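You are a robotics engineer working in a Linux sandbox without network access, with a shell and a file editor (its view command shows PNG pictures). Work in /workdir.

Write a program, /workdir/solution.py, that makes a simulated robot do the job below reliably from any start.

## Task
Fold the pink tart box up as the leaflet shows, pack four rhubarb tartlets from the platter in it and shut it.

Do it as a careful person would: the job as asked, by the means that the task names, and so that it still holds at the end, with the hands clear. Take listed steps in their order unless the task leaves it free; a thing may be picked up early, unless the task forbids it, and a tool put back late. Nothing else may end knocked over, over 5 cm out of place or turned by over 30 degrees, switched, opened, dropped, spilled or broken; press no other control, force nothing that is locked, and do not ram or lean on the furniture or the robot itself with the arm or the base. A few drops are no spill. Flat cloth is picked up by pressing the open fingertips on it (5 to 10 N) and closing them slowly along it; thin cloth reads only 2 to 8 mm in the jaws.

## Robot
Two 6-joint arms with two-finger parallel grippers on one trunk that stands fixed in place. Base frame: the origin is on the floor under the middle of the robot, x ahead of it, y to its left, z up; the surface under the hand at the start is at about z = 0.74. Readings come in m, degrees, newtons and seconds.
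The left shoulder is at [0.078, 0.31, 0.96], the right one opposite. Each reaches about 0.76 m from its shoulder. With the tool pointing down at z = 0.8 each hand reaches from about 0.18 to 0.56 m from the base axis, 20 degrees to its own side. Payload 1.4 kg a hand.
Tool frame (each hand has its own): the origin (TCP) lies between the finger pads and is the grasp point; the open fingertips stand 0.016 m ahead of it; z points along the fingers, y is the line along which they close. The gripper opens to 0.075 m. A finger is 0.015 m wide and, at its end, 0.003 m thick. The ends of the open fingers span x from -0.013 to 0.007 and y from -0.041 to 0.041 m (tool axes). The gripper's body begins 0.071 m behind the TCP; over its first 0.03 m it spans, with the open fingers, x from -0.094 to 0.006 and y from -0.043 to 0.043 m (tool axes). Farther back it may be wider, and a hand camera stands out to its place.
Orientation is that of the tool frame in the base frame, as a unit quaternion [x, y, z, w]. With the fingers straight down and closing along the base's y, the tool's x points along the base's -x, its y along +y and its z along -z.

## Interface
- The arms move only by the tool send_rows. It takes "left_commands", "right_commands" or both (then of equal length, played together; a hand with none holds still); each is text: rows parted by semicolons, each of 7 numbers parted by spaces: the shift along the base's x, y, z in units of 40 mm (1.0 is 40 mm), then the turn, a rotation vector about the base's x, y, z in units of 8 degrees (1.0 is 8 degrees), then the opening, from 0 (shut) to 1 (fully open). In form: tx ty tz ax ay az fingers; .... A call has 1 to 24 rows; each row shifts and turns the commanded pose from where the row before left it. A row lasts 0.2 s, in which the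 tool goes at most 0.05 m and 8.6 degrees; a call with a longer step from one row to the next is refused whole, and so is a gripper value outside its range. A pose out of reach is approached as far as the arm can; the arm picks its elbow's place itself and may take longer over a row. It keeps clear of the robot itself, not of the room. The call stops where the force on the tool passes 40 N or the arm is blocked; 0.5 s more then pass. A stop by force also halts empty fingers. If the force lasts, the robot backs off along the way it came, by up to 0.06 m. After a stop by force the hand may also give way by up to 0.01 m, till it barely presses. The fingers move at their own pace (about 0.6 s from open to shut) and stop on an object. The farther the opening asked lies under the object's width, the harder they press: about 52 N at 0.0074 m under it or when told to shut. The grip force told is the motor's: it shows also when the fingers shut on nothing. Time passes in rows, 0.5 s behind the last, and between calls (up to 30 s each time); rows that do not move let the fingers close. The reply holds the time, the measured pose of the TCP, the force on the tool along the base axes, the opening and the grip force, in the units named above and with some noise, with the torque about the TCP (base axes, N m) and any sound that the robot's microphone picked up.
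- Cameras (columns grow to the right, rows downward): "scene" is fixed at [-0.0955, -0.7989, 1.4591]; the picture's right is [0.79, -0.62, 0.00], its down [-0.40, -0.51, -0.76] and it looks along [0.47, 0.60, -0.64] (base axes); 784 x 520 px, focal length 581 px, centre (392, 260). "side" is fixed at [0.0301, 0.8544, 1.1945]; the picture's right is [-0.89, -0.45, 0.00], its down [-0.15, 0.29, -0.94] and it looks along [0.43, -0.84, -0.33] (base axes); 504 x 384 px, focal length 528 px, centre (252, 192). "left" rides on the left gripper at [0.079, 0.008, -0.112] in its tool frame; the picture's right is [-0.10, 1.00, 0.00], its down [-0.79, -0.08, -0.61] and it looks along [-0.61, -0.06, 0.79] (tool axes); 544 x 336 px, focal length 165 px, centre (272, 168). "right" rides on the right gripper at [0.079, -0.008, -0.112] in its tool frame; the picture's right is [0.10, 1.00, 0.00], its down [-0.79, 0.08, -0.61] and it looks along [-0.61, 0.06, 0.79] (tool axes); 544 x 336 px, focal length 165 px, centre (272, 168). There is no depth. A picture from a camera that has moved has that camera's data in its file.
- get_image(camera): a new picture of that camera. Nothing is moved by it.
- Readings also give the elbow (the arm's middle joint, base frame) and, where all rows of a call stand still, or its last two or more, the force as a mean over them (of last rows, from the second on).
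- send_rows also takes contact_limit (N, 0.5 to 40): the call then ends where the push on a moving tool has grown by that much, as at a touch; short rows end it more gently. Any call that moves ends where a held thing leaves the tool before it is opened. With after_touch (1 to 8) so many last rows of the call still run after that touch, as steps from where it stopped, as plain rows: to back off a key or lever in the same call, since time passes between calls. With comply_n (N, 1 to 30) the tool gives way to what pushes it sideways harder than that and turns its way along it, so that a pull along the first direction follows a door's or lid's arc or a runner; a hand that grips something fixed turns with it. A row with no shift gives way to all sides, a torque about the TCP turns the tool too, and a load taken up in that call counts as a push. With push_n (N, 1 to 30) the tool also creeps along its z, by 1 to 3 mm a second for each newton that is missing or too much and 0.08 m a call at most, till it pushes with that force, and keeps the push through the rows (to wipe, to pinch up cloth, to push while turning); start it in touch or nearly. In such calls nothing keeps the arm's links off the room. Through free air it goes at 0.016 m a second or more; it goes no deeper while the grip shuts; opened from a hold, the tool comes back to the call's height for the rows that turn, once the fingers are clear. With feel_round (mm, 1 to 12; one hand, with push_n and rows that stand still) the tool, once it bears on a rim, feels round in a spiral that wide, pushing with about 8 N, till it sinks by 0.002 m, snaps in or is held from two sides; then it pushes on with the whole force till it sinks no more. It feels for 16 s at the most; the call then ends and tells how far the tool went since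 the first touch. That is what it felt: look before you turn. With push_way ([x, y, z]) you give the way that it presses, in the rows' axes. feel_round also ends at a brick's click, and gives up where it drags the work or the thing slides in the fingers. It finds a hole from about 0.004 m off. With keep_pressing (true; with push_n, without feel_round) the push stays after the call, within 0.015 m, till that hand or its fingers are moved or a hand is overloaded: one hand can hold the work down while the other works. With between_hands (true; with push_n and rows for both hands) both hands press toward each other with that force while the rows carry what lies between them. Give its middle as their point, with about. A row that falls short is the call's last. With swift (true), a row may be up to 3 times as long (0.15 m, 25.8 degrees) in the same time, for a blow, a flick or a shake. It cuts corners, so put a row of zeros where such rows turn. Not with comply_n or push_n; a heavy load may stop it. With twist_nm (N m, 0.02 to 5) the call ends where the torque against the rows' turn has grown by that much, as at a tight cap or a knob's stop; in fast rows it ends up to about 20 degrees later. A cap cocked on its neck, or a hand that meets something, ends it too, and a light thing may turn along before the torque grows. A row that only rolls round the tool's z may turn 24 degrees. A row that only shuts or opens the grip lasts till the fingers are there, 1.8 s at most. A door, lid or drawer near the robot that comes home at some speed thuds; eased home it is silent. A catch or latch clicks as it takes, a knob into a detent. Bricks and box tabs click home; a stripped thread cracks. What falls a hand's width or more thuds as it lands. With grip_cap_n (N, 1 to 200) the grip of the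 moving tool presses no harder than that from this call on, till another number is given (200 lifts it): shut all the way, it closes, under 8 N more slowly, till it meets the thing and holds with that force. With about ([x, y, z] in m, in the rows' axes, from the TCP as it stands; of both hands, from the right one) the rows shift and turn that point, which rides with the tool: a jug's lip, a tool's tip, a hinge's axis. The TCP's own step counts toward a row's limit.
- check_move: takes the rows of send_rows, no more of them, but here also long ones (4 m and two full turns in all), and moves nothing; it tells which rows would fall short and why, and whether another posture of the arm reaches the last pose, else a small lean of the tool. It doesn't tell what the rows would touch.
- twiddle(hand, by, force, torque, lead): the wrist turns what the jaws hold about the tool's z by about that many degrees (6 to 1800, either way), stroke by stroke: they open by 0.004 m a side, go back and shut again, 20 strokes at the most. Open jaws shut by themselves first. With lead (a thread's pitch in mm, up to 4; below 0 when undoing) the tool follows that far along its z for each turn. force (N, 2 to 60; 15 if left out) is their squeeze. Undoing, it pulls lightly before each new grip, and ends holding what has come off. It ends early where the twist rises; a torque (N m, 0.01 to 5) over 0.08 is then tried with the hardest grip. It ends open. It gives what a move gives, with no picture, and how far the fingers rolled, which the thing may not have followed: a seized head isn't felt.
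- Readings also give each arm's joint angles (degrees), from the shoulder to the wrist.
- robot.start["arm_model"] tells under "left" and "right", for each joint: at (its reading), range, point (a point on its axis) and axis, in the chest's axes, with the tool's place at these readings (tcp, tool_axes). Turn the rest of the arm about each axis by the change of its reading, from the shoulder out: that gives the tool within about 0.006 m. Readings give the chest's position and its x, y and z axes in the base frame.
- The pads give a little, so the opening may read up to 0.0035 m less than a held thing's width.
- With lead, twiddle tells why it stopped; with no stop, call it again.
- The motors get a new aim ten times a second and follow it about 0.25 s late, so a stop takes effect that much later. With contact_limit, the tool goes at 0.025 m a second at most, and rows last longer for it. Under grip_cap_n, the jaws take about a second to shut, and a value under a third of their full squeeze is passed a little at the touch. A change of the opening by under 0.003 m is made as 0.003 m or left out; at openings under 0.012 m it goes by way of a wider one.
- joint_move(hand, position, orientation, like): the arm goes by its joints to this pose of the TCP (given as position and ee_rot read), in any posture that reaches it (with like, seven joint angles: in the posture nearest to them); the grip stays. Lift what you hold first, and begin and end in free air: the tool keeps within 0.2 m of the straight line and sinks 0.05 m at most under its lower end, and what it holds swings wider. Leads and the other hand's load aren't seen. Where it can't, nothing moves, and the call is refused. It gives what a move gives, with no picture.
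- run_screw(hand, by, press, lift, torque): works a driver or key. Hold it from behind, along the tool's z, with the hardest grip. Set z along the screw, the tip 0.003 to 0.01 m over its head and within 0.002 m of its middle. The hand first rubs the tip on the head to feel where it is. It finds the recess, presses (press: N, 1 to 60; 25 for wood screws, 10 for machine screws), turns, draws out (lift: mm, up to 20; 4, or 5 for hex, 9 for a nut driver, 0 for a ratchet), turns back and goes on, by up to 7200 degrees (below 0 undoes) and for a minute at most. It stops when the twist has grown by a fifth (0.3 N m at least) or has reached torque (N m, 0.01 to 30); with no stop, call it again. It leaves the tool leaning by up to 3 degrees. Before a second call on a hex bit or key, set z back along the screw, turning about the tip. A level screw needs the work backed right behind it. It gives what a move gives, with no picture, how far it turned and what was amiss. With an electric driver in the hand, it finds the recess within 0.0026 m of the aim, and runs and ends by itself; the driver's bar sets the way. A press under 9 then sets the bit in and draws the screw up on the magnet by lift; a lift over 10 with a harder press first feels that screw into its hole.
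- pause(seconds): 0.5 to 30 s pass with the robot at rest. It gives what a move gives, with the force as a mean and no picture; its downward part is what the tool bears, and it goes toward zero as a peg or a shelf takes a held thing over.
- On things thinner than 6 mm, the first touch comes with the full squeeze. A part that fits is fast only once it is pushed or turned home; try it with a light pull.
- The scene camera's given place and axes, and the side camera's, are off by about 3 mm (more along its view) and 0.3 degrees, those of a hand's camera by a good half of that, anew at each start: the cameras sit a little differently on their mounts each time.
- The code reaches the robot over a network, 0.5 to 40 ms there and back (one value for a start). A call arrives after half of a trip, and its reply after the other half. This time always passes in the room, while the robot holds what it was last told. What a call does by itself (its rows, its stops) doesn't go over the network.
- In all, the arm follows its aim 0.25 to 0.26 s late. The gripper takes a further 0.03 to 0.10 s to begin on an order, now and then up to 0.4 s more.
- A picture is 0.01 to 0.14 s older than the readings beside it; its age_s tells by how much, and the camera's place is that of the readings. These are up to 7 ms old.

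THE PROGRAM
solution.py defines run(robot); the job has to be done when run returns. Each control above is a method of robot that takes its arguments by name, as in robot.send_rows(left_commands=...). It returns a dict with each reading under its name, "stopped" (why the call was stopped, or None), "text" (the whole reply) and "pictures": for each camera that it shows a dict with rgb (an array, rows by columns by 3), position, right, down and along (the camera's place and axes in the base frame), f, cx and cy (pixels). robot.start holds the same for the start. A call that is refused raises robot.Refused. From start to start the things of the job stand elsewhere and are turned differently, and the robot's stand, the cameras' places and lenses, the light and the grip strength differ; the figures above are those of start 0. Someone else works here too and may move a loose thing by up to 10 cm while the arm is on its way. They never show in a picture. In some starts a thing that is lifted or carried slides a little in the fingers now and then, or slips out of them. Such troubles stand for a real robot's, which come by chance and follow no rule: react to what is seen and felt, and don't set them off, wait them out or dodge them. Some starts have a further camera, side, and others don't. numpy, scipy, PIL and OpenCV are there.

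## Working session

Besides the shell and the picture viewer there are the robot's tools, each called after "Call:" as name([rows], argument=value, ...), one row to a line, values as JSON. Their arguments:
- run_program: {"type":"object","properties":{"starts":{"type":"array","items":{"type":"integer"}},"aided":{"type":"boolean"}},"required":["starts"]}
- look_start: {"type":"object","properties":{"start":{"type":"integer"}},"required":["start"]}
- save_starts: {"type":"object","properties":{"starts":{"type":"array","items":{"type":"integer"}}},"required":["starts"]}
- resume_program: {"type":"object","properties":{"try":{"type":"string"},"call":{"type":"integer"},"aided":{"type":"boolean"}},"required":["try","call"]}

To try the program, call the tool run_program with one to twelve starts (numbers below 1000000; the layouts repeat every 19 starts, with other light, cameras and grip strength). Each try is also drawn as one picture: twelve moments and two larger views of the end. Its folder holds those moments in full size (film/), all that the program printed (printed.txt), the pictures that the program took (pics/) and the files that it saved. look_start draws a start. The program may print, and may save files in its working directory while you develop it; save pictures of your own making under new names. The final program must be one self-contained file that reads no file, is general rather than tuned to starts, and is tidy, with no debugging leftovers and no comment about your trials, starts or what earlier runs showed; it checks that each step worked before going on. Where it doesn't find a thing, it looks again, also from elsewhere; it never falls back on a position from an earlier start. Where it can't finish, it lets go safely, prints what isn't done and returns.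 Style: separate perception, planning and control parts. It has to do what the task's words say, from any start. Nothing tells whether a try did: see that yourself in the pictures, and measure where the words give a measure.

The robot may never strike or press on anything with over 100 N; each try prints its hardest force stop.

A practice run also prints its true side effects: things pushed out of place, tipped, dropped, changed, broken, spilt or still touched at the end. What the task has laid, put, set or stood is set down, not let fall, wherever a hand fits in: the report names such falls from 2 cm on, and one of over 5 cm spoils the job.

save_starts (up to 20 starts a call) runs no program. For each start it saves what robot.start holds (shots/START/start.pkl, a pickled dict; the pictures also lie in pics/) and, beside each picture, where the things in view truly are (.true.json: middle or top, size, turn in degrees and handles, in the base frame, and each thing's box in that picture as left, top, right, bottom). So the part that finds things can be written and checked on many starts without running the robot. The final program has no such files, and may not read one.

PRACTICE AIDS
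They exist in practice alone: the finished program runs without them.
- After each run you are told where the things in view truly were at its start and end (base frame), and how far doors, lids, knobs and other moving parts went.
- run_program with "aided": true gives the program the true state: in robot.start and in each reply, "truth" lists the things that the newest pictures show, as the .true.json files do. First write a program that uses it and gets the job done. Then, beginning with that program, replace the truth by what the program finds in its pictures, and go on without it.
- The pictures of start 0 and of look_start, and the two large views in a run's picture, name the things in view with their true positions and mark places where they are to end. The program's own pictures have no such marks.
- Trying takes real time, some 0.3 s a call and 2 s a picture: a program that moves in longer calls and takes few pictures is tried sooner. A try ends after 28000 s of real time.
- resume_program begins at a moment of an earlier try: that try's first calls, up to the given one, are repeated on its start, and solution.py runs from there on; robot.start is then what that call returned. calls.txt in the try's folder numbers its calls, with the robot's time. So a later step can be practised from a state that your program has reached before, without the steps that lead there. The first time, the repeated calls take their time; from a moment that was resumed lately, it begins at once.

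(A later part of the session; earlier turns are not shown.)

Call:
run_program(starts=[250,240,241,243,244,247,249,251], aided=true)

```text
start 250: the program ran to its end; ended at 656 s after 269 calls; force stops 0; side effects: none; picture: runs/118_start250/film.png
truly, at the start (base frame, m): pink tart box middle [0.439, -0.09, 0.741], turned 162.0 degrees; rhubarb tartlet middle [0.54, 0.211, 0.76], turned 65.0 degrees; pink tart box inside top [0.438, -0.092, 0.743], turned 162.0 degrees; rhubarb tartlet middle [0.668, 0.212, 0.76], turned -46.0 degrees; rhubarb tartlet middle [0.6, 0.147, 0.76], turned 28.0 degrees; rhubarb tartlet middle [0.608, 0.276, 0.76], turned -9.0 degrees; pink tart box right side middle [0.332, -0.056, 0.741], turned to -0.0 degrees (shut 90.0, open 0.0); pink tart box right back ear middle [0.297, -0.167, 0.741], turned to 0.0 degrees (shut 90.0, open 0.0); pink tart box back wall middle [0.403, -0.201, 0.741], turned to -0.0 degrees (shut 90.0, open 0.0); pink tart box right front ear middle [0.368, 0.056, 0.741], turned to -0.0 degrees (shut 90.0, open 0.0); pink tart box front wall middle [0.474, 0.021, 0.741], turned to -0.0 degrees (shut 90.0, open 0.0); pink tart box right lid wing middle [0.271, -0.28, 0.741], turned to 0.0 degrees (shut 90.0, open 0.0); pink tart box inner wall middle [0.491, 0.075, 0.741], turned to -0.0 degrees (shut 90.0, open 0.0); pink tart box wall top middle [0.483, 0.048, 0.741], turned to -0.0 degrees (shut 90.0, open 0.0); pink tart box left side middle [0.545, -0.124, 0.741], turned to -0.0 degrees (shut 90.0, open 0.0); pink tart box lid middle [0.369, -0.307, 0.741], turned to -0.0 degrees (shut 90.0, open 0.0)
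truly, at the end (base frame, m): pink tart box middle [0.001, -0.465, 0.056], turned 142.0 degrees; rhubarb tartlet middle [0.54, 0.211, 0.76], turned 65.0 degrees; rhubarb tartlet middle [0.668, 0.212, 0.76], turned -46.0 degrees; rhubarb tartlet middle [0.6, 0.147, 0.76], turned 28.0 degrees; rhubarb tartlet middle [0.608, 0.276, 0.76], turned -9.0 degrees; platter middle [0.604, 0.211, 0.744], turned 134.0 degrees
truly, parts that move: pink tart box right side turns from 90 (shut) to 0 (open) degrees: -0 at the start, -0 to 134.7 on the way, 87.2 at the end; pink tart box right back ear turns from 90 (shut) to 0 (open) degrees: 0 at the start, -0.6 to 156.7 on the way, 111.2 at the end; pink tart box back wall turns from 90 (shut) to 0 (open) degrees: -0 at the start, -5.3 to 2.4 on the way, -5.1 at the end; pink tart box right front ear turns from 90 (shut) to 0 (open) degrees: -0 at the start, -0.8 to 2.1 on the way, 1.5 at the end; pink tart box front wall turns from 90 (shut) to 0 (open) degrees: -0 at the start, -1.4 to 2.1 on the way, 1.1 at the end; pink tart box right lid wing turns from 90 (shut) to 0 (open) degrees: 0 at the start, 0 to 0.5 on the way, 0.5 at the end; pink tart box inner wall turns from 90 (shut) to 0 (open) degrees: -0 at the start, -0.2 to 77.7 on the way, 30.1 at the end; pink tart box wall top turns from 90 (shut) to 0 (open) degrees: -0 at the start, -0 to 36.8 on the way, 13 at the end
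folding the far panel: the jaws are empty
folding the near front ear: the box is not seen clearly
looking again: the box is not seen clearly
looking from above: the box is not seen clearly
looking from above: the box is not seen clearly
looking from above: the box is not seen clearly
looking from above: the box is not seen clearly
UNFINISHED folding the near front ear
lean in: the box is not seen clearly
shutting the lid: there is no place on the table where the hands can do it
looking again: the box is not seen clearly
looking from above: the box is not seen clearly
looking from above: the box is not seen clearly
looking from above: the box is not seen clearly
looking from above: the box is not seen clearly
UNFINISHED shutting the lid

start 240: the program ran to its end; ended at 1252 s after 684 calls; force stops 1, the hardest at 40 N; side effects: none; picture: runs/118_start240/film.png
truly, at the start (base frame, m): pink tart box middle [0.481, -0.307, 0.741], turned 173.0 degrees; rhubarb tartlet middle [0.453, 0.078, 0.76], turned -16.0 degrees; pink tart box inside top [0.481, -0.308, 0.743], turned 173.0 degrees; rhubarb tartlet middle [0.342, 0.013, 0.76], turned 95.0 degrees; rhubarb tartlet middle [0.368, 0.103, 0.76], turned 21.0 degrees; rhubarb tartlet middle [0.426, -0.012, 0.76], turned 58.0 degrees; pink tart box right side middle [0.37, -0.293, 0.741], turned to 0.0 degrees (shut 90.0, open 0.0); pink tart box right front ear middle [0.384, -0.177, 0.741], turned to -0.0 degrees (shut 90.0, open 0.0); gift crate middle [0.595, 0.47, 0.76], turned -90.0 degrees; pink tart box right back ear middle [0.356, -0.409, 0.741], turned to 0.0 degrees (shut 90.0, open 0.0); pink tart box front wall middle [0.495, -0.191, 0.741], turned to -0.0 degrees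 (shut 90.0, open 0.0); pink tart box wall top middle [0.498, -0.163, 0.741], turned to -0.0 degrees (shut 90.0, open 0.0); pink tart box inner wall middle [0.502, -0.135, 0.741], turned to 0.0 degrees (shut 90.0, open 0.0); pink tart box back wall middle [0.467, -0.423, 0.741], turned to -0.0 degrees (shut 90.0, open 0.0); pink tart box left side middle [0.592, -0.32, 0.741], turned to 0.0 degrees (shut 90.0, open 0.0); pink tart box left front ear middle [0.606, -0.204, 0.741], turned to -0.0 degrees (shut 90.0, open 0.0)
truly, at the end (base frame, m): pink tart box inside top [0.379, -0.22, 0.743], turned -157.0 degrees; pink tart box right back ear middle [0.36, -0.323, 0.767], turned to 89.8 degrees (shut 90.0, open 0.0); pink tart box right lid wing middle [0.304, -0.256, 0.769], turned to 87.9 degrees (shut 90.0, open 0.0); pink tart box right side middle [0.299, -0.253, 0.767], turned to 89.6 degrees (shut 90.0, open 0.0); pink tart box back wall middle [0.415, -0.304, 0.767], turned to 87.6 degrees (shut 90.0, open 0.0); pink tart box lid middle [0.381, -0.225, 0.788], turned to 94.5 degrees (shut 90.0, open 0.0); pink tart box wall top middle [0.343, -0.137, 0.792], turned to 78.1 degrees (shut 90.0, open 0.0); pink tart box lid flap middle [0.347, -0.145, 0.764], turned to 85.2 degrees (shut 90.0, open 0.0); pink tart box inner wall middle [0.345, -0.141, 0.768], turned to 101.0 degrees (shut 90.0, open 0.0); pink tart box left lid wing middle [0.454, -0.191, 0.769], turned to 93.8 degrees (shut 90.0, open 0.0); pink tart box front wall middle [0.342, -0.134, 0.767], turned to 89.6 degrees (shut 90.0, open 0.0); pink tart box left side middle [0.458, -0.184, 0.767], turned to 89.6 degrees (shut 90.0, open 0.0); gift crate middle [0.595, 0.47, 0.76], turned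 -90.0 degrees; platter middle [0.397, 0.046, 0.744], turned 164.0 degrees
truly, parts that move: pink tart box right side turns from 90 (shut) to 0 (open) degrees: 0 at the start, 0 to 133.8 on the way, 89.6 at the end; pink tart box right front ear turns from 90 (shut) to 0 (open) degrees: -0 at the start, -0.1 to 157.2 on the way, 89.9 at the end; pink tart box right back ear turns from 90 (shut) to 0 (open) degrees: 0 at the start, 0 to 158.3 on the way, 89.8 at the end; pink tart box front wall turns from 90 (shut) to 0 (open) degrees: -0 at the start, -1.4 to 90.6 on the way, 89.6 at the end; pink tart box wall top turns from 90 (shut) to 0 (open) degrees: -0 at the start, -0 to 88.8 on the way, 78.1 at the end; pink tart box inner wall turns from 90 (shut) to 0 (open) degrees: 0 at the start, 0 to 138.6 on the way, 101 at the end; pink tart box back wall turns from 90 (shut) to 0 (open) degrees: -0 at the start, -1.3 to 90.6 on the way, 87.6 at the end; pink tart box left side turns from 90 (shut) to 0 (open) degrees: 0 at the start, 0 to 128.5 on the way, 89.6 at the end
folding the near panel: the squeeze was stopped
folding the near wing panel: the jaws are empty
DONE pack
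shutting the lid: something is in the way of the lid
DONE shut

start 241: the program ran to its end; ended at 1240 s after 645 calls; force stops 0; side effects: tartlet on the floor; tartlet is still touched; tartlet was dropped, not set down; tartlet was dropped, not set down; rhubarb tartlet was let fall 9 cm into its place; picture: runs/118_start241/film.png
truly, at the start (base frame, m): pink tart box middle [0.372, -0.057, 0.741], turned 167.0 degrees; rhubarb tartlet middle [0.413, 0.36, 0.76], turned -4.0 degrees; pink tart box inside top [0.372, -0.058, 0.743], turned 167.0 degrees; rhubarb tartlet middle [0.417, 0.232, 0.76], turned 33.0 degrees; rhubarb tartlet middle [0.351, 0.29, 0.76], turned 70.0 degrees; rhubarb tartlet middle [0.479, 0.302, 0.76], turned -41.0 degrees; pink tart box right side middle [0.263, -0.032, 0.741], turned to 0.0 degrees (shut 90.0, open 0.0); pink tart box right front ear middle [0.289, 0.082, 0.741], turned to -0.0 degrees (shut 90.0, open 0.0); platter middle [0.415, 0.296, 0.744], turned 139.0 degrees; pink tart box front wall middle [0.398, 0.057, 0.741], turned to -0.0 degrees (shut 90.0, open 0.0); pink tart box wall top middle [0.404, 0.085, 0.741], turned to -0.0 degrees (shut 90.0, open 0.0); pink tart box inner wall middle [0.41, 0.112, 0.741], turned to 0.0 degrees (shut 90.0, open 0.0); pink tart box right back ear middle [0.238, -0.146, 0.741], turned to 0.0 degrees (shut 90.0, open 0.0); pink tart box back wall middle [0.346, -0.171, 0.741], turned to -0.0 degrees (shut 90.0, open 0.0); pink tart box left side middle [0.481, -0.081, 0.741], turned to 0.0 degrees (shut 90.0, open 0.0); pink tart box left front ear middle [0.507, 0.033, 0.741], turned to -0.0 degrees (shut 90.0, open 0.0)
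truly, at the end (base frame, m): pink tart box middle [0.43, -0.046, 0.741], turned -46.0 degrees; rhubarb tartlet middle [0.447, 0.023, 0.755], turned -95.0 degrees; pink tart box inside top [0.431, -0.045, 0.743], turned -46.0 degrees; rhubarb tartlet middle [0.396, -0.003, 0.755], turned -76.0 degrees; rhubarb tartlet middle [0.082, -0.021, 0.868], turned -2.0 degrees; platter middle [0.415, 0.296, 0.744], turned 139.0 degrees; pink tart box wall top middle [0.366, -0.108, 0.792], turned to 84.2 degrees (shut 90.0, open 0.0); pink tart box left lid wing middle [0.498, 0.131, 0.857], turned to 95.1 degrees (shut 90.0, open 0.0); pink tart box front wall middle [0.364, -0.11, 0.767], turned to 89.5 degrees (shut 90.0, open 0.0); pink tart box right side middle [0.49, -0.108, 0.767], turned to 91.2 degrees (shut 90.0, open 0.0); gift crate middle [0.495, 0.67, 0.76], turned -90.0 degrees; pink tart box lid flap middle [0.6, 0.117, 0.926], turned to 59.0 degrees (shut 90.0, open 0.0); pink tart box left back ear middle [0.454, 0.059, 0.767], turned to 86.1 degrees (shut 90.0, open 0.0); pink tart box left side middle [0.37, 0.016, 0.767], turned to 88.8 degrees (shut 90.0, open 0.0); pink tart box lid middle [0.563, 0.081, 0.842], turned to 3.0 degrees (shut 90.0, open 0.0)
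truly, parts that move: pink tart box right side turns from 90 (shut) to 0 (open) degrees: 0 at the start, 0 to 131.8 on the way, 91.2 at the end; pink tart box right front ear turns from 90 (shut) to 0 (open) degrees: -0 at the start, -0.3 to 155.2 on the way, 89.6 at the end; pink tart box front wall turns from 90 (shut) to 0 (open) degrees: -0 at the start, -3.5 to 90.7 on the way, 89.5 at the end; pink tart box wall top turns from 90 (shut) to 0 (open) degrees: -0 at the start, -1.8 to 87.5 on the way, 84.2 at the end; pink tart box inner wall turns from 90 (shut) to 0 (open) degrees: 0 at the start, -0.3 to 135.8 on the way, 94.9 at the end; pink tart box right back ear turns from 90 (shut) to 0 (open) degrees: 0 at the start, -0.4 to 158.5 on the way, 93.3 at the end; pink tart box back wall turns from 90 (shut) to 0 (open) degrees: -0 at the start, -1.8 to 90.6 on the way, 45.4 at the end; pink tart box left side turns from 90 (shut) to 0 (open) degrees: 0 at the start, 0 to 134.1 on the way, 88.8 at the end
packing tartlet 4: the jaws feel no tartlet
DONE pack
lean in: the right arm was stopped
shutting the lid: the box is not seen clearly
looking again: the box is not seen clearly
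looking from above: the box is not seen clearly
looking from above: the box is not seen clearly
looking from above: the box is not seen clearly
looking from above: the box is not seen clearly
UNFINISHED shutting the lid

start 243: the program ran to its end; ended at 1245 s after 668 calls; force stops 1, the hardest at 40 N; side effects: none; picture: runs/118_start243/film.png
truly, at the start (base frame, m): pink tart box middle [0.35, -0.138, 0.741], turned 176.0 degrees; rhubarb tartlet middle [0.497, 0.259, 0.76], turned -78.0 degrees; pink tart box inside top [0.35, -0.14, 0.743], turned 176.0 degrees; rhubarb tartlet middle [0.395, 0.18, 0.76], turned 171.0 degrees; rhubarb tartlet middle [0.482, 0.166, 0.76], turned -152.0 degrees; rhubarb tartlet middle [0.41, 0.273, 0.76], turned -115.0 degrees; pink tart box right front ear middle [0.247, -0.014, 0.741], turned to -0.0 degrees (shut 90.0, open 0.0); pink tart box front wall middle [0.358, -0.022, 0.741], turned to -0.0 degrees (shut 90.0, open 0.0); pink tart box wall top middle [0.36, 0.006, 0.741], turned to -0.0 degrees (shut 90.0, open 0.0); pink tart box inner wall middle [0.362, 0.034, 0.741], turned to 0.0 degrees (shut 90.0, open 0.0); pink tart box right side middle [0.239, -0.131, 0.741], turned to 0.0 degrees (shut 90.0, open 0.0); pink tart box left front ear middle [0.47, -0.029, 0.741], turned to -0.0 degrees (shut 90.0, open 0.0); pink tart box right back ear middle [0.231, -0.247, 0.741], turned to 0.0 degrees (shut 90.0, open 0.0); pink tart box left side middle [0.462, -0.146, 0.741], turned to 0.0 degrees (shut 90.0, open 0.0); pink tart box back wall middle [0.342, -0.255, 0.741], turned to -0.0 degrees (shut 90.0, open 0.0); platter middle [0.446, 0.219, 0.744], turned -9.0 degrees
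truly, at the end (base frame, m): pink tart box middle [0.363, -0.08, 0.741], turned -170.0 degrees; pink tart box inside top [0.363, -0.082, 0.743], turned -170.0 degrees; pink tart box right back ear middle [0.32, -0.177, 0.767], turned to 90.1 degrees (shut 90.0, open 0.0); pink tart box back wall middle [0.378, -0.172, 0.767], turned to 87.6 degrees (shut 90.0, open 0.0); platter middle [0.446, 0.219, 0.744], turned -9.0 degrees; pink tart box right lid wing middle [0.282, -0.099, 0.77], turned to 87.9 degrees (shut 90.0, open 0.0); pink tart box right side middle [0.277, -0.095, 0.767], turned to 89.5 degrees (shut 90.0, open 0.0); pink tart box lid middle [0.364, -0.087, 0.789], turned to 93.8 degrees (shut 90.0, open 0.0); gift crate middle [0.545, 0.62, 0.76], turned -90.0 degrees; pink tart box left side middle [0.448, -0.066, 0.767], turned to 89.5 degrees (shut 90.0, open 0.0); pink tart box wall top middle [0.348, 0.007, 0.792], turned to 75.1 degrees (shut 90.0, open 0.0)
truly, parts that move: pink tart box right front ear turns from 90 (shut) to 0 (open) degrees: -0 at the start, -0.4 to 159.3 on the way, 90 at the end; pink tart box front wall turns from 90 (shut) to 0 (open) degrees: -0 at the start, -1.1 to 90.7 on the way, 89.7 at the end; pink tart box wall top turns from 90 (shut) to 0 (open) degrees: -0 at the start, -1.2 to 87.7 on the way, 75.1 at the end; pink tart box inner wall turns from 90 (shut) to 0 (open) degrees: 0 at the start, 0 to 137.2 on the way, 103.8 at the end; pink tart box right side turns from 90 (shut) to 0 (open) degrees: 0 at the start, 0 to 133 on the way, 89.5 at the end; pink tart box left front ear turns from 90 (shut) to 0 (open) degrees: -0 at the start, -0 to 157.8 on the way, 89.6 at the end; pink tart box right back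 ear turns from 90 (shut) to 0 (open) degrees: 0 at the start, 0 to 156.9 on the way, 90.1 at the end; pink tart box left side turns from 90 (shut) to 0 (open) degrees: 0 at the start, 0 to 132.3 on the way, 89.5 at the end
folding the far panel: the squeeze was stopped
folding the near panel: the jaws are empty
DONE pack
shutting the lid: something is in the way of the lid
DONE shut

start 244: the program ran to its end; ended at 1191 s after 659 calls; force stops 1, the hardest at 40 N; side effects: tartlet was dropped, not set down; rhubarb tartlet was let fall 6 cm into its place; picture: runs/118_start244/film.png
truly, at the start (base frame, m): pink tart box middle [0.365, -0.046, 0.741], turned -169.0 degrees; rhubarb tartlet middle [0.386, 0.232, 0.76], turned -79.0 degrees; pink tart box inside top [0.365, -0.047, 0.743], turned -169.0 degrees; rhubarb tartlet middle [0.37, 0.319, 0.76], turned -42.0 degrees; rhubarb tartlet middle [0.294, 0.215, 0.76], turned -5.0 degrees; rhubarb tartlet middle [0.278, 0.302, 0.76], turned 32.0 degrees; pink tart box right front ear middle [0.233, 0.049, 0.741], turned to -0.0 degrees (shut 90.0, open 0.0); pink tart box right side middle [0.255, -0.066, 0.741], turned to 0.0 degrees (shut 90.0, open 0.0); platter middle [0.332, 0.267, 0.744], turned 101.0 degrees; pink tart box front wall middle [0.343, 0.069, 0.741], turned to -0.0 degrees (shut 90.0, open 0.0); pink tart box wall top middle [0.338, 0.097, 0.741], turned to -0.0 degrees (shut 90.0, open 0.0); pink tart box inner wall middle [0.333, 0.124, 0.741], turned to 0.0 degrees (shut 90.0, open 0.0); pink tart box right back ear middle [0.276, -0.18, 0.741], turned to 0.0 degrees (shut 90.0, open 0.0); pink tart box left front ear middle [0.453, 0.09, 0.741],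 turned to -0.0 degrees (shut 90.0, open 0.0); pink tart box back wall middle [0.386, -0.161, 0.741], turned to -0.0 degrees (shut 90.0, open 0.0); pink tart box left side middle [0.474, -0.025, 0.741], turned to 0.0 degrees (shut 90.0, open 0.0)
truly, at the end (base frame, m): pink tart box middle [0.441, -0.15, 0.741], turned -164.0 degrees; platter middle [0.332, 0.267, 0.744], turned 101.0 degrees; pink tart box right back ear middle [0.409, -0.25, 0.767], turned to 91.5 degrees (shut 90.0, open 0.0); pink tart box right lid wing middle [0.363, -0.176, 0.772], turned to 87.8 degrees (shut 90.0, open 0.0); pink tart box right side middle [0.358, -0.174, 0.767], turned to 89.2 degrees (shut 90.0, open 0.0); pink tart box back wall middle [0.467, -0.239, 0.767], turned to 88.8 degrees (shut 90.0, open 0.0); pink tart box lid middle [0.443, -0.156, 0.791], turned to 91.4 degrees (shut 90.0, open 0.0); pink tart box wall top middle [0.417, -0.065, 0.792], turned to 79.0 degrees (shut 90.0, open 0.0); pink tart box lid flap middle [0.419, -0.073, 0.77], turned to 88.5 degrees (shut 90.0, open 0.0); pink tart box inner wall middle [0.418, -0.069, 0.768], turned to 100.0 degrees (shut 90.0, open 0.0); pink tart box front wall middle [0.416, -0.062, 0.767], turned to 89.5 degrees (shut 90.0, open 0.0); pink tart box left side middle [0.525, -0.126, 0.767], turned to 89.2 degrees (shut 90.0, open 0.0); gift crate middle [0.545, 0.67, 0.76], turned -90.0 degrees
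truly, parts that move: pink tart box right front ear turns from 90 (shut) to 0 (open) degrees: -0 at the start, -0.5 to 157.1 on the way, 89.9 at the end; pink tart box right side turns from 90 (shut) to 0 (open) degrees: 0 at the start, 0 to 133.8 on the way, 89.2 at the end; pink tart box front wall turns from 90 (shut) to 0 (open) degrees: -0 at the start, -2.3 to 90.6 on the way, 89.5 at the end; pink tart box wall top turns from 90 (shut) to 0 (open) degrees: -0 at the start, -0.1 to 88.6 on the way, 79 at the end; pink tart box inner wall turns from 90 (shut) to 0 (open) degrees: 0 at the start, -0.2 to 137.7 on the way, 100 at the end; pink tart box right back ear turns from 90 (shut) to 0 (open) degrees: 0 at the start, 0 to 158.3 on the way, 91.5 at the end; pink tart box left front ear turns from 90 (shut) to 0 (open) degrees: -0 at the start, -0.3 to 158.2 on the way, 89.6 at the end; pink tart box back wall turns from 90 (shut) to 0 (open) degrees: -0 at the start, -1.7 to 90.6 on the way, 88.8 at the end
folding the far panel: the jaws are empty
packing tartlet 4: the left hand does not reach
DONE pack
shutting the lid: something is in the way of the lid
DONE shut

start 247: the program ran to its end; ended at 1242 s after 680 calls; force stops 1, the hardest at 40 N; side effects: none; picture: runs/118_start247/film.png
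truly, at the start (base frame, m): pink tart box middle [0.414, -0.271, 0.741], turned 175.0 degrees; rhubarb tartlet middle [0.417, 0.175, 0.76], turned -40.0 degrees; pink tart box inside top [0.414, -0.273, 0.743], turned 175.0 degrees; rhubarb tartlet middle [0.463, 0.093, 0.76], turned -114.0 degrees; rhubarb tartlet middle [0.386, 0.05, 0.76], turned -151.0 degrees; rhubarb tartlet middle [0.34, 0.132, 0.76], turned -77.0 degrees; gift crate middle [0.495, 0.47, 0.76], turned -90.0 degrees; pink tart box right side middle [0.303, -0.261, 0.741], turned to 0.0 degrees (shut 90.0, open 0.0); pink tart box right front ear middle [0.313, -0.144, 0.741], turned to -0.0 degrees (shut 90.0, open 0.0); pink tart box front wall middle [0.424, -0.155, 0.741], turned to -0.0 degrees (shut 90.0, open 0.0); pink tart box wall top middle [0.427, -0.126, 0.741], turned to -0.0 degrees (shut 90.0, open 0.0); pink tart box right back ear middle [0.293, -0.377, 0.741], turned to 0.0 degrees (shut 90.0, open 0.0); pink tart box inner wall middle [0.429, -0.098, 0.741], turned to 0.0 degrees (shut 90.0, open 0.0); pink tart box back wall middle [0.404, -0.387, 0.741], turned to -0.0 degrees (shut 90.0, open 0.0); pink tart box left side middle [0.525, -0.281, 0.741], turned to 0.0 degrees (shut 90.0, open 0.0); pink tart box left front ear middle [0.535, -0.164, 0.741], turned to -0.0 degrees (shut 90.0, open 0.0)
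truly, at the end (base frame, m): pink tart box middle [0.377, -0.18, 0.741], turned -168.0 degrees; pink tart box inside top [0.377, -0.182, 0.743], turned -168.0 degrees; pink tart box right back ear middle [0.339, -0.279, 0.767], turned to 90.5 degrees (shut 90.0, open 0.0); pink tart box back wall middle [0.397, -0.271, 0.767], turned to 88.0 degrees (shut 90.0, open 0.0); pink tart box right lid wing middle [0.297, -0.202, 0.769], turned to 87.9 degrees (shut 90.0, open 0.0); pink tart box right side middle [0.292, -0.199, 0.767], turned to 89.6 degrees (shut 90.0, open 0.0); pink tart box lid middle [0.378, -0.187, 0.788], turned to 94.2 degrees (shut 90.0, open 0.0); gift crate middle [0.495, 0.47, 0.76], turned -90.0 degrees; pink tart box left lid wing middle [0.456, -0.167, 0.769], turned to 94.2 degrees (shut 90.0, open 0.0); pink tart box left side middle [0.461, -0.162, 0.767], turned to 89.6 degrees (shut 90.0, open 0.0); pink tart box wall top middle [0.358, -0.094, 0.792], turned to 76.6 degrees (shut 90.0, open 0.0); pink tart box lid flap middle [0.36, -0.102, 0.764], turned to 85.6 degrees (shut 90.0, open 0.0); pink tart box inner wall middle [0.359, -0.097, 0.768], turned to 102.4 degrees (shut 90.0, open 0.0); pink tart box front wall middle [0.357, -0.091, 0.767], turned to 89.6 degrees (shut 90.0, open 0.0); platter middle [0.402, 0.112, 0.744], turned 29.0 degrees
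truly, parts that move: pink tart box right side turns from 90 (shut) to 0 (open) degrees: 0 at the start, 0 to 133.8 on the way, 89.6 at the end; pink tart box right front ear turns from 90 (shut) to 0 (open) degrees: -0 at the start, -1.5 to 157.7 on the way, 90 at the end; pink tart box front wall turns from 90 (shut) to 0 (open) degrees: -0 at the start, -0.6 to 91 on the way, 89.6 at the end; pink tart box wall top turns from 90 (shut) to 0 (open) degrees: -0 at the start, -1 to 89 on the way, 76.6 at the end; pink tart box right back ear turns from 90 (shut) to 0 (open) degrees: 0 at the start, 0 to 157.9 on the way, 90.5 at the end; pink tart box inner wall turns from 90 (shut) to 0 (open) degrees: 0 at the start, -0.1 to 135.4 on the way, 102.4 at the end; pink tart box back wall turns from 90 (shut) to 0 (open) degrees: -0 at the start, -1.8 to 90.6 on the way, 88 at the end; pink tart box left side turns from 90 (shut) to 0 (open) degrees: 0 at the start, 0 to 131 on the way, 89.6 at the end
folding the far panel: the jaws are empty
folding the far wing panel: the jaws are empty
packing tartlet 2: the tartlet is not where it was
DONE pack
shutting the lid: something is in the way of the lid
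DONE shut

start 249: the program ran to its end; ended at 1217 s after 625 calls; force stops 0; side effects: none; picture: runs/118_start249/film.png
truly, at the start (base frame, m): pink tart box middle [0.346, -0.143, 0.741], turned 167.0 degrees; rhubarb tartlet middle [0.348, 0.15, 0.76], turned -88.0 degrees; pink tart box inside top [0.345, -0.145, 0.743], turned 167.0 degrees; rhubarb tartlet middle [0.344, 0.238, 0.76], turned -51.0 degrees; rhubarb tartlet middle [0.254, 0.146, 0.76], turned -14.0 degrees; rhubarb tartlet middle [0.25, 0.234, 0.76], turned 23.0 degrees; pink tart box right front ear middle [0.263, -0.004, 0.741], turned to -0.0 degrees (shut 90.0, open 0.0); pink tart box right side middle [0.237, -0.119, 0.741], turned to 0.0 degrees (shut 90.0, open 0.0); pink tart box front wall middle [0.371, -0.029, 0.741], turned to -0.0 degrees (shut 90.0, open 0.0); pink tart box wall top middle [0.377, -0.001, 0.741], turned to -0.0 degrees (shut 90.0, open 0.0); pink tart box inner wall middle [0.384, 0.026, 0.741], turned to 0.0 degrees (shut 90.0, open 0.0); platter middle [0.299, 0.192, 0.744], turned 92.0 degrees; pink tart box right back ear middle [0.212, -0.232, 0.741], turned to 0.0 degrees (shut 90.0, open 0.0); pink tart box back wall middle [0.32, -0.257, 0.741], turned to -0.0 degrees (shut 90.0, open 0.0); pink tart box left front ear middle [0.48, -0.053, 0.741], turned to -0.0 degrees (shut 90.0, open 0.0); pink tart box left side middle [0.455, -0.167, 0.741], turned to 0.0 degrees (shut 90.0, open 0.0)
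truly, at the end (base frame, m): pink tart box middle [0.395, -0.176, 0.741], turned -164.0 degrees; pink tart box inside top [0.395, -0.177, 0.743], turned -164.0 degrees; pink tart box right back ear middle [0.362, -0.276, 0.767], turned to 90.9 degrees (shut 90.0, open 0.0); pink tart box back wall middle [0.42, -0.265, 0.767], turned to 88.3 degrees (shut 90.0, open 0.0); pink tart box right lid wing middle [0.316, -0.202, 0.77], turned to 87.9 degrees (shut 90.0, open 0.0); pink tart box right side middle [0.311, -0.199, 0.767], turned to 89.4 degrees (shut 90.0, open 0.0); pink tart box lid middle [0.397, -0.182, 0.789], turned to 93.1 degrees (shut 90.0, open 0.0); platter middle [0.299, 0.192, 0.744], turned 92.0 degrees; pink tart box wall top middle [0.371, -0.091, 0.792], turned to 78.0 degrees (shut 90.0, open 0.0); pink tart box lid flap middle [0.373, -0.098, 0.767], turned to 86.8 degrees (shut 90.0, open 0.0); pink tart box left side middle [0.478, -0.152, 0.767], turned to 89.4 degrees (shut 90.0, open 0.0); pink tart box inner wall middle [0.372, -0.094, 0.768], turned to 101.0 degrees (shut 90.0, open 0.0); gift crate middle [0.495, 0.62, 0.76], turned -90.0 degrees; pink tart box front wall middle [0.37, -0.087, 0.767], turned to 89.6 degrees (shut 90.0, open 0.0)
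truly, parts that move: pink tart box right front ear turns from 90 (shut) to 0 (open) degrees: -0 at the start, -0.3 to 158.2 on the way, 90 at the end; pink tart box right side turns from 90 (shut) to 0 (open) degrees: 0 at the start, 0 to 131.6 on the way, 89.4 at the end; pink tart box front wall turns from 90 (shut) to 0 (open) degrees: -0 at the start, -1.6 to 91 on the way, 89.6 at the end; pink tart box wall top turns from 90 (shut) to 0 (open) degrees: -0 at the start, -0.6 to 89.9 on the way, 78 at the end; pink tart box inner wall turns from 90 (shut) to 0 (open) degrees: 0 at the start, 0 to 137.7 on the way, 101 at the end; pink tart box right back ear turns from 90 (shut) to 0 (open) degrees: 0 at the start, -0.4 to 157.7 on the way, 90.9 at the end; pink tart box back wall turns from 90 (shut) to 0 (open) degrees: -0 at the start, -1.9 to 90.6 on the way, 88.3 at the end; pink tart box left front ear turns from 90 (shut) to 0 (open) degrees: -0 at the start, -0.1 to 158.2 on the way, 89.6 at the end
DONE pack
shutting the lid: something is in the way of the lid
DONE shut

start 251: the program ran to its end; ended at 1051 s after 562 calls; force stops 0; side effects: none; picture: runs/118_start251/film.png
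truly, at the start (base frame, m): pink tart box middle [0.436, -0.278, 0.741], turned 174.0 degrees; rhubarb tartlet middle [0.429, 0.124, 0.76], turned 63.0 degrees; pink tart box inside top [0.435, -0.279, 0.743], turned 174.0 degrees; rhubarb tartlet middle [0.499, 0.186, 0.76], turned -11.0 degrees; rhubarb tartlet middle [0.557, 0.12, 0.76], turned -48.0 degrees; rhubarb tartlet middle [0.487, 0.058, 0.76], turned 26.0 degrees; pink tart box right front ear middle [0.337, -0.149, 0.741], turned to -0.0 degrees (shut 90.0, open 0.0); pink tart box right side middle [0.324, -0.266, 0.741], turned to 0.0 degrees (shut 90.0, open 0.0); pink tart box front wall middle [0.448, -0.161, 0.741], turned to -0.0 degrees (shut 90.0, open 0.0); pink tart box wall top middle [0.451, -0.133, 0.741], turned to -0.0 degrees (shut 90.0, open 0.0); pink tart box inner wall middle [0.454, -0.105, 0.741], turned to 0.0 degrees (shut 90.0, open 0.0); pink tart box right back ear middle [0.312, -0.381, 0.741], turned to 0.0 degrees (shut 90.0, open 0.0); pink tart box back wall middle [0.423, -0.394, 0.741], turned to -0.0 degrees (shut 90.0, open 0.0); pink tart box left front ear middle [0.559, -0.172, 0.741], turned to -0.0 degrees (shut 90.0, open 0.0); pink tart box left side middle [0.547, -0.289, 0.741], turned to 0.0 degrees (shut 90.0, open 0.0); pink tart box left back ear middle [0.534, -0.405, 0.741], turned to 0.0 degrees (shut 90.0, open 0.0)
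truly, at the end (base frame, m): pink tart box middle [0.38, -0.138, 0.741], turned -175.0 degrees; pink tart box inside top [0.381, -0.14, 0.743], turned -175.0 degrees; pink tart box right back ear middle [0.33, -0.231, 0.767], turned to 89.6 degrees (shut 90.0, open 0.0); pink tart box back wall middle [0.389, -0.23, 0.767], turned to 87.7 degrees (shut 90.0, open 0.0); pink tart box right lid wing middle [0.298, -0.15, 0.769], turned to 87.9 degrees (shut 90.0, open 0.0); pink tart box right side middle [0.294, -0.146, 0.767], turned to 89.6 degrees (shut 90.0, open 0.0); pink tart box lid middle [0.381, -0.145, 0.788], turned to 94.5 degrees (shut 90.0, open 0.0); gift crate middle [0.545, 0.52, 0.76], turned -90.0 degrees; pink tart box left lid wing middle [0.461, -0.135, 0.769], turned to 94.1 degrees (shut 90.0, open 0.0); pink tart box left side middle [0.467, -0.13, 0.767], turned to 89.6 degrees (shut 90.0, open 0.0); pink tart box wall top middle [0.372, -0.05, 0.792], turned to 87.8 degrees (shut 90.0, open 0.0); pink tart box lid flap middle [0.373, -0.058, 0.764], turned to 85.2 degrees (shut 90.0, open 0.0); pink tart box inner wall middle [0.373, -0.054, 0.767], turned to 91.4 degrees (shut 90.0, open 0.0); pink tart box front wall middle [0.372, -0.047, 0.767], turned to 89.4 degrees (shut 90.0, open 0.0); platter middle [0.493, 0.122, 0.744], turned 132.0 degrees
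truly, parts that move: pink tart box right front ear turns from 90 (shut) to 0 (open) degrees: -0 at the start, -0.3 to 158.5 on the way, 89.6 at the end; pink tart box right side turns from 90 (shut) to 0 (open) degrees: 0 at the start, 0 to 132.6 on the way, 89.6 at the end; pink tart box front wall turns from 90 (shut) to 0 (open) degrees: -0 at the start, -2.2 to 90.7 on the way, 89.4 at the end; pink tart box wall top turns from 90 (shut) to 0 (open) degrees: -0 at the start, -0 to 88.4 on the way, 87.8 at the end; pink tart box inner wall turns from 90 (shut) to 0 (open) degrees: 0 at the start, 0 to 135.9 on the way, 91.4 at the end; pink tart box right back ear turns from 90 (shut) to 0 (open) degrees: 0 at the start, 0 to 158.3 on the way, 89.6 at the end; pink tart box back wall turns from 90 (shut) to 0 (open) degrees: -0 at the start, -1.8 to 90.5 on the way, 87.7 at the end; pink tart box left front ear turns from 90 (shut) to 0 (open) degrees: -0 at the start, -0.1 to 158.3 on the way, 89.6 at the end
DONE pack
lean in: the right arm was stopped
DONE shut
```

```bash
cd /workdir; grep -n "PRINT" runs/118_start250/trace.txt | head -3; n=$(grep -n "PRINT.*near front ear" runs/118_start250/trace.txt | head -1 | cut -d: -f1); sed -n "$((n-62)),$((n+3))p" runs/118_start250/trace.txt | cut -c1-150
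```

```text
54:=> PRINT 57 folding the far panel: the jaws are empty
188:=> PRINT 207 folding the near front ear: the box is not seen clearly
193:=> PRINT 215 looking again: the box is not seen clearly
138 LOOK le 95 e0,-7,0 in43+9 top19-9 
139 seize l -1,158,27 d-1,2,0 w32.4 F-1,2,1 g0 b-1,-6,0 
140 seize l 0,157,27 d0,0,0 w2.1 F-2,2,2 g55 b-1,-6,0 in=47 top=20 
141 hold l 0,157,27 d0,2,0 w2.1 F-1,3,4 g55 b-1,-6,0 
== 141 fold_ear near back ear r0.0 394,-178,11
143 travel r -95,-122,75 d-4,2,-5 w40.1 F-3,2,0 g0 b-1,-6,0 
144 LOOK ri 87 e0,-5,0 in48+5 top20-11 fr-0+4 
145 fold_ear r -96,-122,26 d-3,2,-4 w40.1 F0,1,1 g0 b-1,-5,0 
146 fold_ear r -88,-122,27 d0,1,-3 w2.1 F-2,-2,1 g55 b-1,-6,0 in=50 fr=-1 N=86 
148 fold_ear r -75,-61,34 d1,-6,4 w2.1 F2,-3,3 g55 b0,-5,0 tilt2 NB=157 top=18 fr=2 bk=-2 
150 fold_ear r -57,-85,31 d-3,-2,-2 w2.2 F-2,-2,2 g55 b-1,-6,0 NB=100 fr=0 
151 let_go r -61,-83,100 d-2,-1,-2 w32.2 F0,0,-1 g0 b-1,-6,0 NB=91 N=77 bk=-0 
154 LOOK riscsi 85 e0,-8,0 in50+6 top18-8 fr0+4 
=> 154 fold_ear near back ear r0.0 b-2,-8,0 in=50 NB=91
== 154 fold_ear far back ear r0.0 394,-178,11
155 travel r 89,-132,76 d-3,1,-4 w40.2 F-5,0,0 g0 b-2,-8,0 
156 LOOK ri 80 e0,-6,0 in50+6 top18-8 fr0+4 
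157 fold_ear r 93,-131,26 d-3,1,-4 w40.2 F0,0,1 g0 b-2,-6,0 
158 fold_ear r 91,-132,26 d2,1,-4 w2.1 F4,2,1 g55 b0,-7,1 fr=-1 F=86 
160 fold_ear r 69,-53,32 d-4,-6,1 w2.4 F-2,-4,4 g55 b-1,-6,0 tilt2 FB=152 fr=2 bk=-2 
162 fold_ear r 47,-84,33 d2,-3,0 w2.1 F4,0,0 g55 b-1,-6,0 FB=99 
163 let_go r 46,-84,97 d-3,-3,-6 w32.1 F-1,0,-1 g0 b-1,-6,0 fr=-0 FB=89 bk=0 F=74 
166 LOOK riscsi 93 e0,-7,0 in51+4 top18-8 fr-0+4 
=> 166 fold_ear far back ear r0.0 b-2,-7,0 FB=89
167 release l -4,177,80 d-2,-1,-2 w32.1 F1,-1,0 g0 b-2,-7,0 in=44 
== 167 hold near l0.5 395,-179,11
168 travel l -100,137,81 d-1,3,-3 w32.1 F0,-2,0 g0 b-2,-7,0 
169 LOOK le 92 e-1,-7,0 in44+6 top18-8 
170 seize l -94,106,30 d-1,3,-2 w32.1 F-1,2,1 g0 b-3,-7,0 
171 seize l -93,103,32 d0,0,-1 w2.0 F-1,2,0 g55 b-2,-9,0 N=81 
172 hold l -94,103,31 d-3,0,-2 w2.0 F-2,1,3 g55 b-2,-8,0 
== 172 fold_ear far front ear r0.0 396,-179,11
173 travel r 89,132,77 d-3,-1,-3 w40.1 F-4,-2,0 g0 b-2,-9,0 
174 LOOK ri 88 e-1,-5,-1 in44+7 top18-8 
175 fold_ear r 90,134,23 d-5,1,-7 w40.1 F-2,-1,0 g0 b-2,-5,-1 
176 fold_ear r 89,135,24 d1,2,-6 w2.1 F6,1,-2 g55 b-1,-4,-1 top=15 F=86 
178 fold_ear r 77,53,28 d4,6,-3 w2.1 F-2,0,0 g55 b21,-6,6 tilt2 NF=2 FF=149 F=88 in=42 bk=2 
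180 fold_ear r 53,87,32 d8,5,-1 w2.1 F3,0,-3 g55 b21,-6,5 tilt2 FF=93 
181 let_go r 45,84,97 d-4,2,-5 w32.1 F-1,0,-1 g0 b21,-7,5 tilt2 FF=87 F=75 
184 LOOK riscsi 79 e-1,-8,0 FF87+8 fr0+7 in42+6 top15-5 NB91-4 
=> 184 fold_ear far front ear r0.0 b-3,-7,0 tilt2 FF=87 in=42 top=15 N=80
185 release l -107,147,81 d2,-1,-1 w32.1 F1,-2,0 g0 b-3,-7,0 N=78 bk=-0 
== 185 hold inner l0.2 420,-177,17
186 travel r -200,-176,224 d-3,0,3 w32.1 F2,-1,1 g0 b-3,-7,0 
187 travel l 63,179,81 d-2,0,-1 w32.1 F-5,2,0 g0 b-3,-7,0 
188 LOOK le 91 e1,-9,0 FF87+7 top15-6 fr0+6 N78+4 NB91-6 
189 seize l 48,161,30 d0,0,1 w32.1 F0,1,0 g0 b-1,-9,0 
190 seize l 47,158,31 d-1,-3,3 w2.3 F0,1,4 g55 b-2,-8,0 in=49 
191 hold l 47,158,31 d-1,2,2 w2.3 F-4,2,3 g55 b-2,-8,0 
== 191 fold_ear near front ear r0.2 418,-176,17
192 travel r -94,113,75 d-2,0,-3 w40.1 F0,1,2 g0 b-2,-8,0 
193 LOOK ri 69 e1,-5,0 top17-7 fr-0+6 NB91-5 
194 fold_ear r -96,124,26 d-2,0,-3 w40.1 F0,0,2 g0 b-1,-5,0 
195 fold_ear r -90,125,26 d-1,2,-3 w2.0 F-2,-1,1 g55 b-1,-6,0 tilt2 NF=-1 fr=2 N=86 bk=-2 
   ! 196 stopped row 24 (right hand): the arm was blocked; the commanded pose is now the measured one
   ! 198 stopped row 8 (left hand): the held thing left the tool; the commanded pose is now the measured one
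200 fold_ear r -21,47,52 d55,-8,21 w17.2 F10,-4,-1 g56 b-178,3,-108 tilt9 NF=2 top=10 in=24 N=80 NB=94 F=60 bk=-5 FB=108 
202 fold_ear r -15,75,40 d39,-8,8 w2.2 F5,-2,1 g55 b-167,14,-102 tilt10 in=30 top=13 N=87 NB=111 FB=89 
   ! 203 heard thud
203 let_go r -80,84,95 d-8,-1,-4 w32.2 F0,-1,-1 g0 b-481,-154,-55 tilt179 
207 LOOK riscsi 0,0,0,0,0,1 e-416,-286,-55  
=> 207 fold_ear near front ear r0.2 b
=> PRINT 207 folding the near front ear: the box is not seen clearly
209 let_go l 65,193,69 d-2,0,-4 w32.0 F2,-2,0 g0 b 
210 withdraw l 65,192,70 d0,0,0 w32.0 F-1,1,0 g0 b 
211 withdraw r -78,86,97 d0,0,0 w32.2 F1,0,-1 g0 b 
```

```bash
cd /workdir && awk '/CK pack/{p=1} p' runs/118_start241/trace.txt | grep -v "^   T" | head -30 | cut -c1-220; echo; awk '/CK pack/{p=1} p' runs/118_start251/trace.txt | grep -v "^   T" | head -18 | cut -c1-220
```

```text
=> CK pack 594 1093
=> PRINT 594 DONE pack
== 594 hold far l0.4 420,-125,11
595 travel r -191,-245,223 d0,0,1 w75.1 F2,0,0 g0 b0,-5,0 
596 travel l 87,66,87 d0,2,3 w32.2 F-4,2,0 g0 b0,-5,0 
600 LOOK le 53,79 e3,-4,0 top87-4 NW86+5 
601 seize l 88,35,37 d1,2,4 w32.2 F-4,3,-1 g0 b2,-4,0 
602 seize l 88,34,38 d1,1,5 w2.2 F-5,3,0 g58 b3,-5,0 F=90 
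603 hold l 87,34,36 d1,1,3 w2.2 F-3,2,6 g58 b3,-5,0 
== 603 hold near r0.0 418,-126,11
   ! 604 right hand out of reach, appro row 23 (row 23: the arm would meet the other arm; short by 0.011 m and 2.0 degrees)
604 travel r -72,-10,97 d0,0,0 w32.0 F0,-1,0 g0 b3,-5,0 FAIL
=> PRINT 604 lean in: the right arm was stopped
=> CK leaned 604 1114
   ! 605 left hand out of reach, approa row 1 (row 1: the arm would meet the other arm; short by 0.017 m and 3.0 degrees)
605 release l 85,38,22 d0,0,0 w32.0 F-1,1,1 g0 b3,-5,0 FAIL
== 605 hold stop l0.1 418,-126,11
606 travel r -72,-10,97 d0,0,0 w32.0 F0,0,0 g0 b3,-5,0 
607 travel r -187,-245,221 d0,1,-1 w32.0 F0,1,-1 g0 b3,-5,0 
608 travel l 85,38,22 d0,0,0 w32.0 F0,1,0 g0 b3,-5,0 
   ! 610 heard thud, thud, thud, thud
611 travel l -52,168,67 d-7,5,-6 w2.0 F-1,-1,2 g58 b30,113,132 tilt45 in=95 top=84 FB=86 
615 LOOK le 0,1,15,5,9,11 e8,116,132 in95-4 FB86+6 NW86+5 
=> PRINT 615 shutting the lid: the box is not seen clearly
617 let_go l -80,197,126 d2,-2,4 w32.0 F2,-1,-2 g0 b27,76,123 bk=45 
621 LOOK leriscsi 4,5,51,18,20,35 e12,80,123 FB86+6 in95-4 bk45-7 
=> PRINT 621 looking again: the box is not seen clearly
622 travel l -35,545,220 d0,0,-2 w32.0 F-2,-1,-1 g0 b27,76,123 
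623 travel r 6,-4,160 d-3,-1,0 w75.1 F-3,-2,-1 g0 b27,76,123 
627 LOOK leriscsi 3,7,17,14,16,13 e12,80,123 bk45-7 NW86+5 FB86+6 in95-4 

=> CK pack 512 947
=> PRINT 512 DONE pack
== 512 hold far l0.4 385,-152,6
513 travel r -130,-237,217 d0,1,-4 w74.5 F2,-1,1 g0 b-3,0,0 
514 travel l 83,66,81 d-4,2,-3 w31.9 F-4,3,0 g0 b-3,0,0 
518 LOOK le 54,81 e-2,1,0 top88-4 
519 seize l 85,34,32 d-2,1,-1 w31.9 F-4,4,1 g0 b-2,1,0 
520 seize l 85,34,32 d-2,1,-1 w2.1 F-4,3,-1 g57 b-3,2,0 
521 hold l 85,34,31 d-2,1,-2 w2.1 F-3,4,4 g57 b-3,2,0 
== 521 hold near r0.0 384,-154,6
   ! 522 right hand out of reach, appro row 22 (row 22: the arm would meet the other arm; short by 0.019 m and 5.0 degrees)
522 travel r -72,-26,103 d0,0,0 w31.9 F-2,-1,-1 g0 b-3,2,0 FAIL
=> PRINT 522 lean in: the right arm was stopped
=> CK leaned 522 966
523 release l 89,62,78 d2,-1,-6 w31.9 F4,-3,0 g0 b-3,2,0 
== 523 hold stop l0.1 384,-154,6
524 travel r -72,-26,103 d0,0,0 w31.9 F0,0,0 g0 b-3,2,0 
525 travel r -131,-235,221 d-2,1,-1 w31.9 F0,1,-2 g0 b-3,2,0 
```

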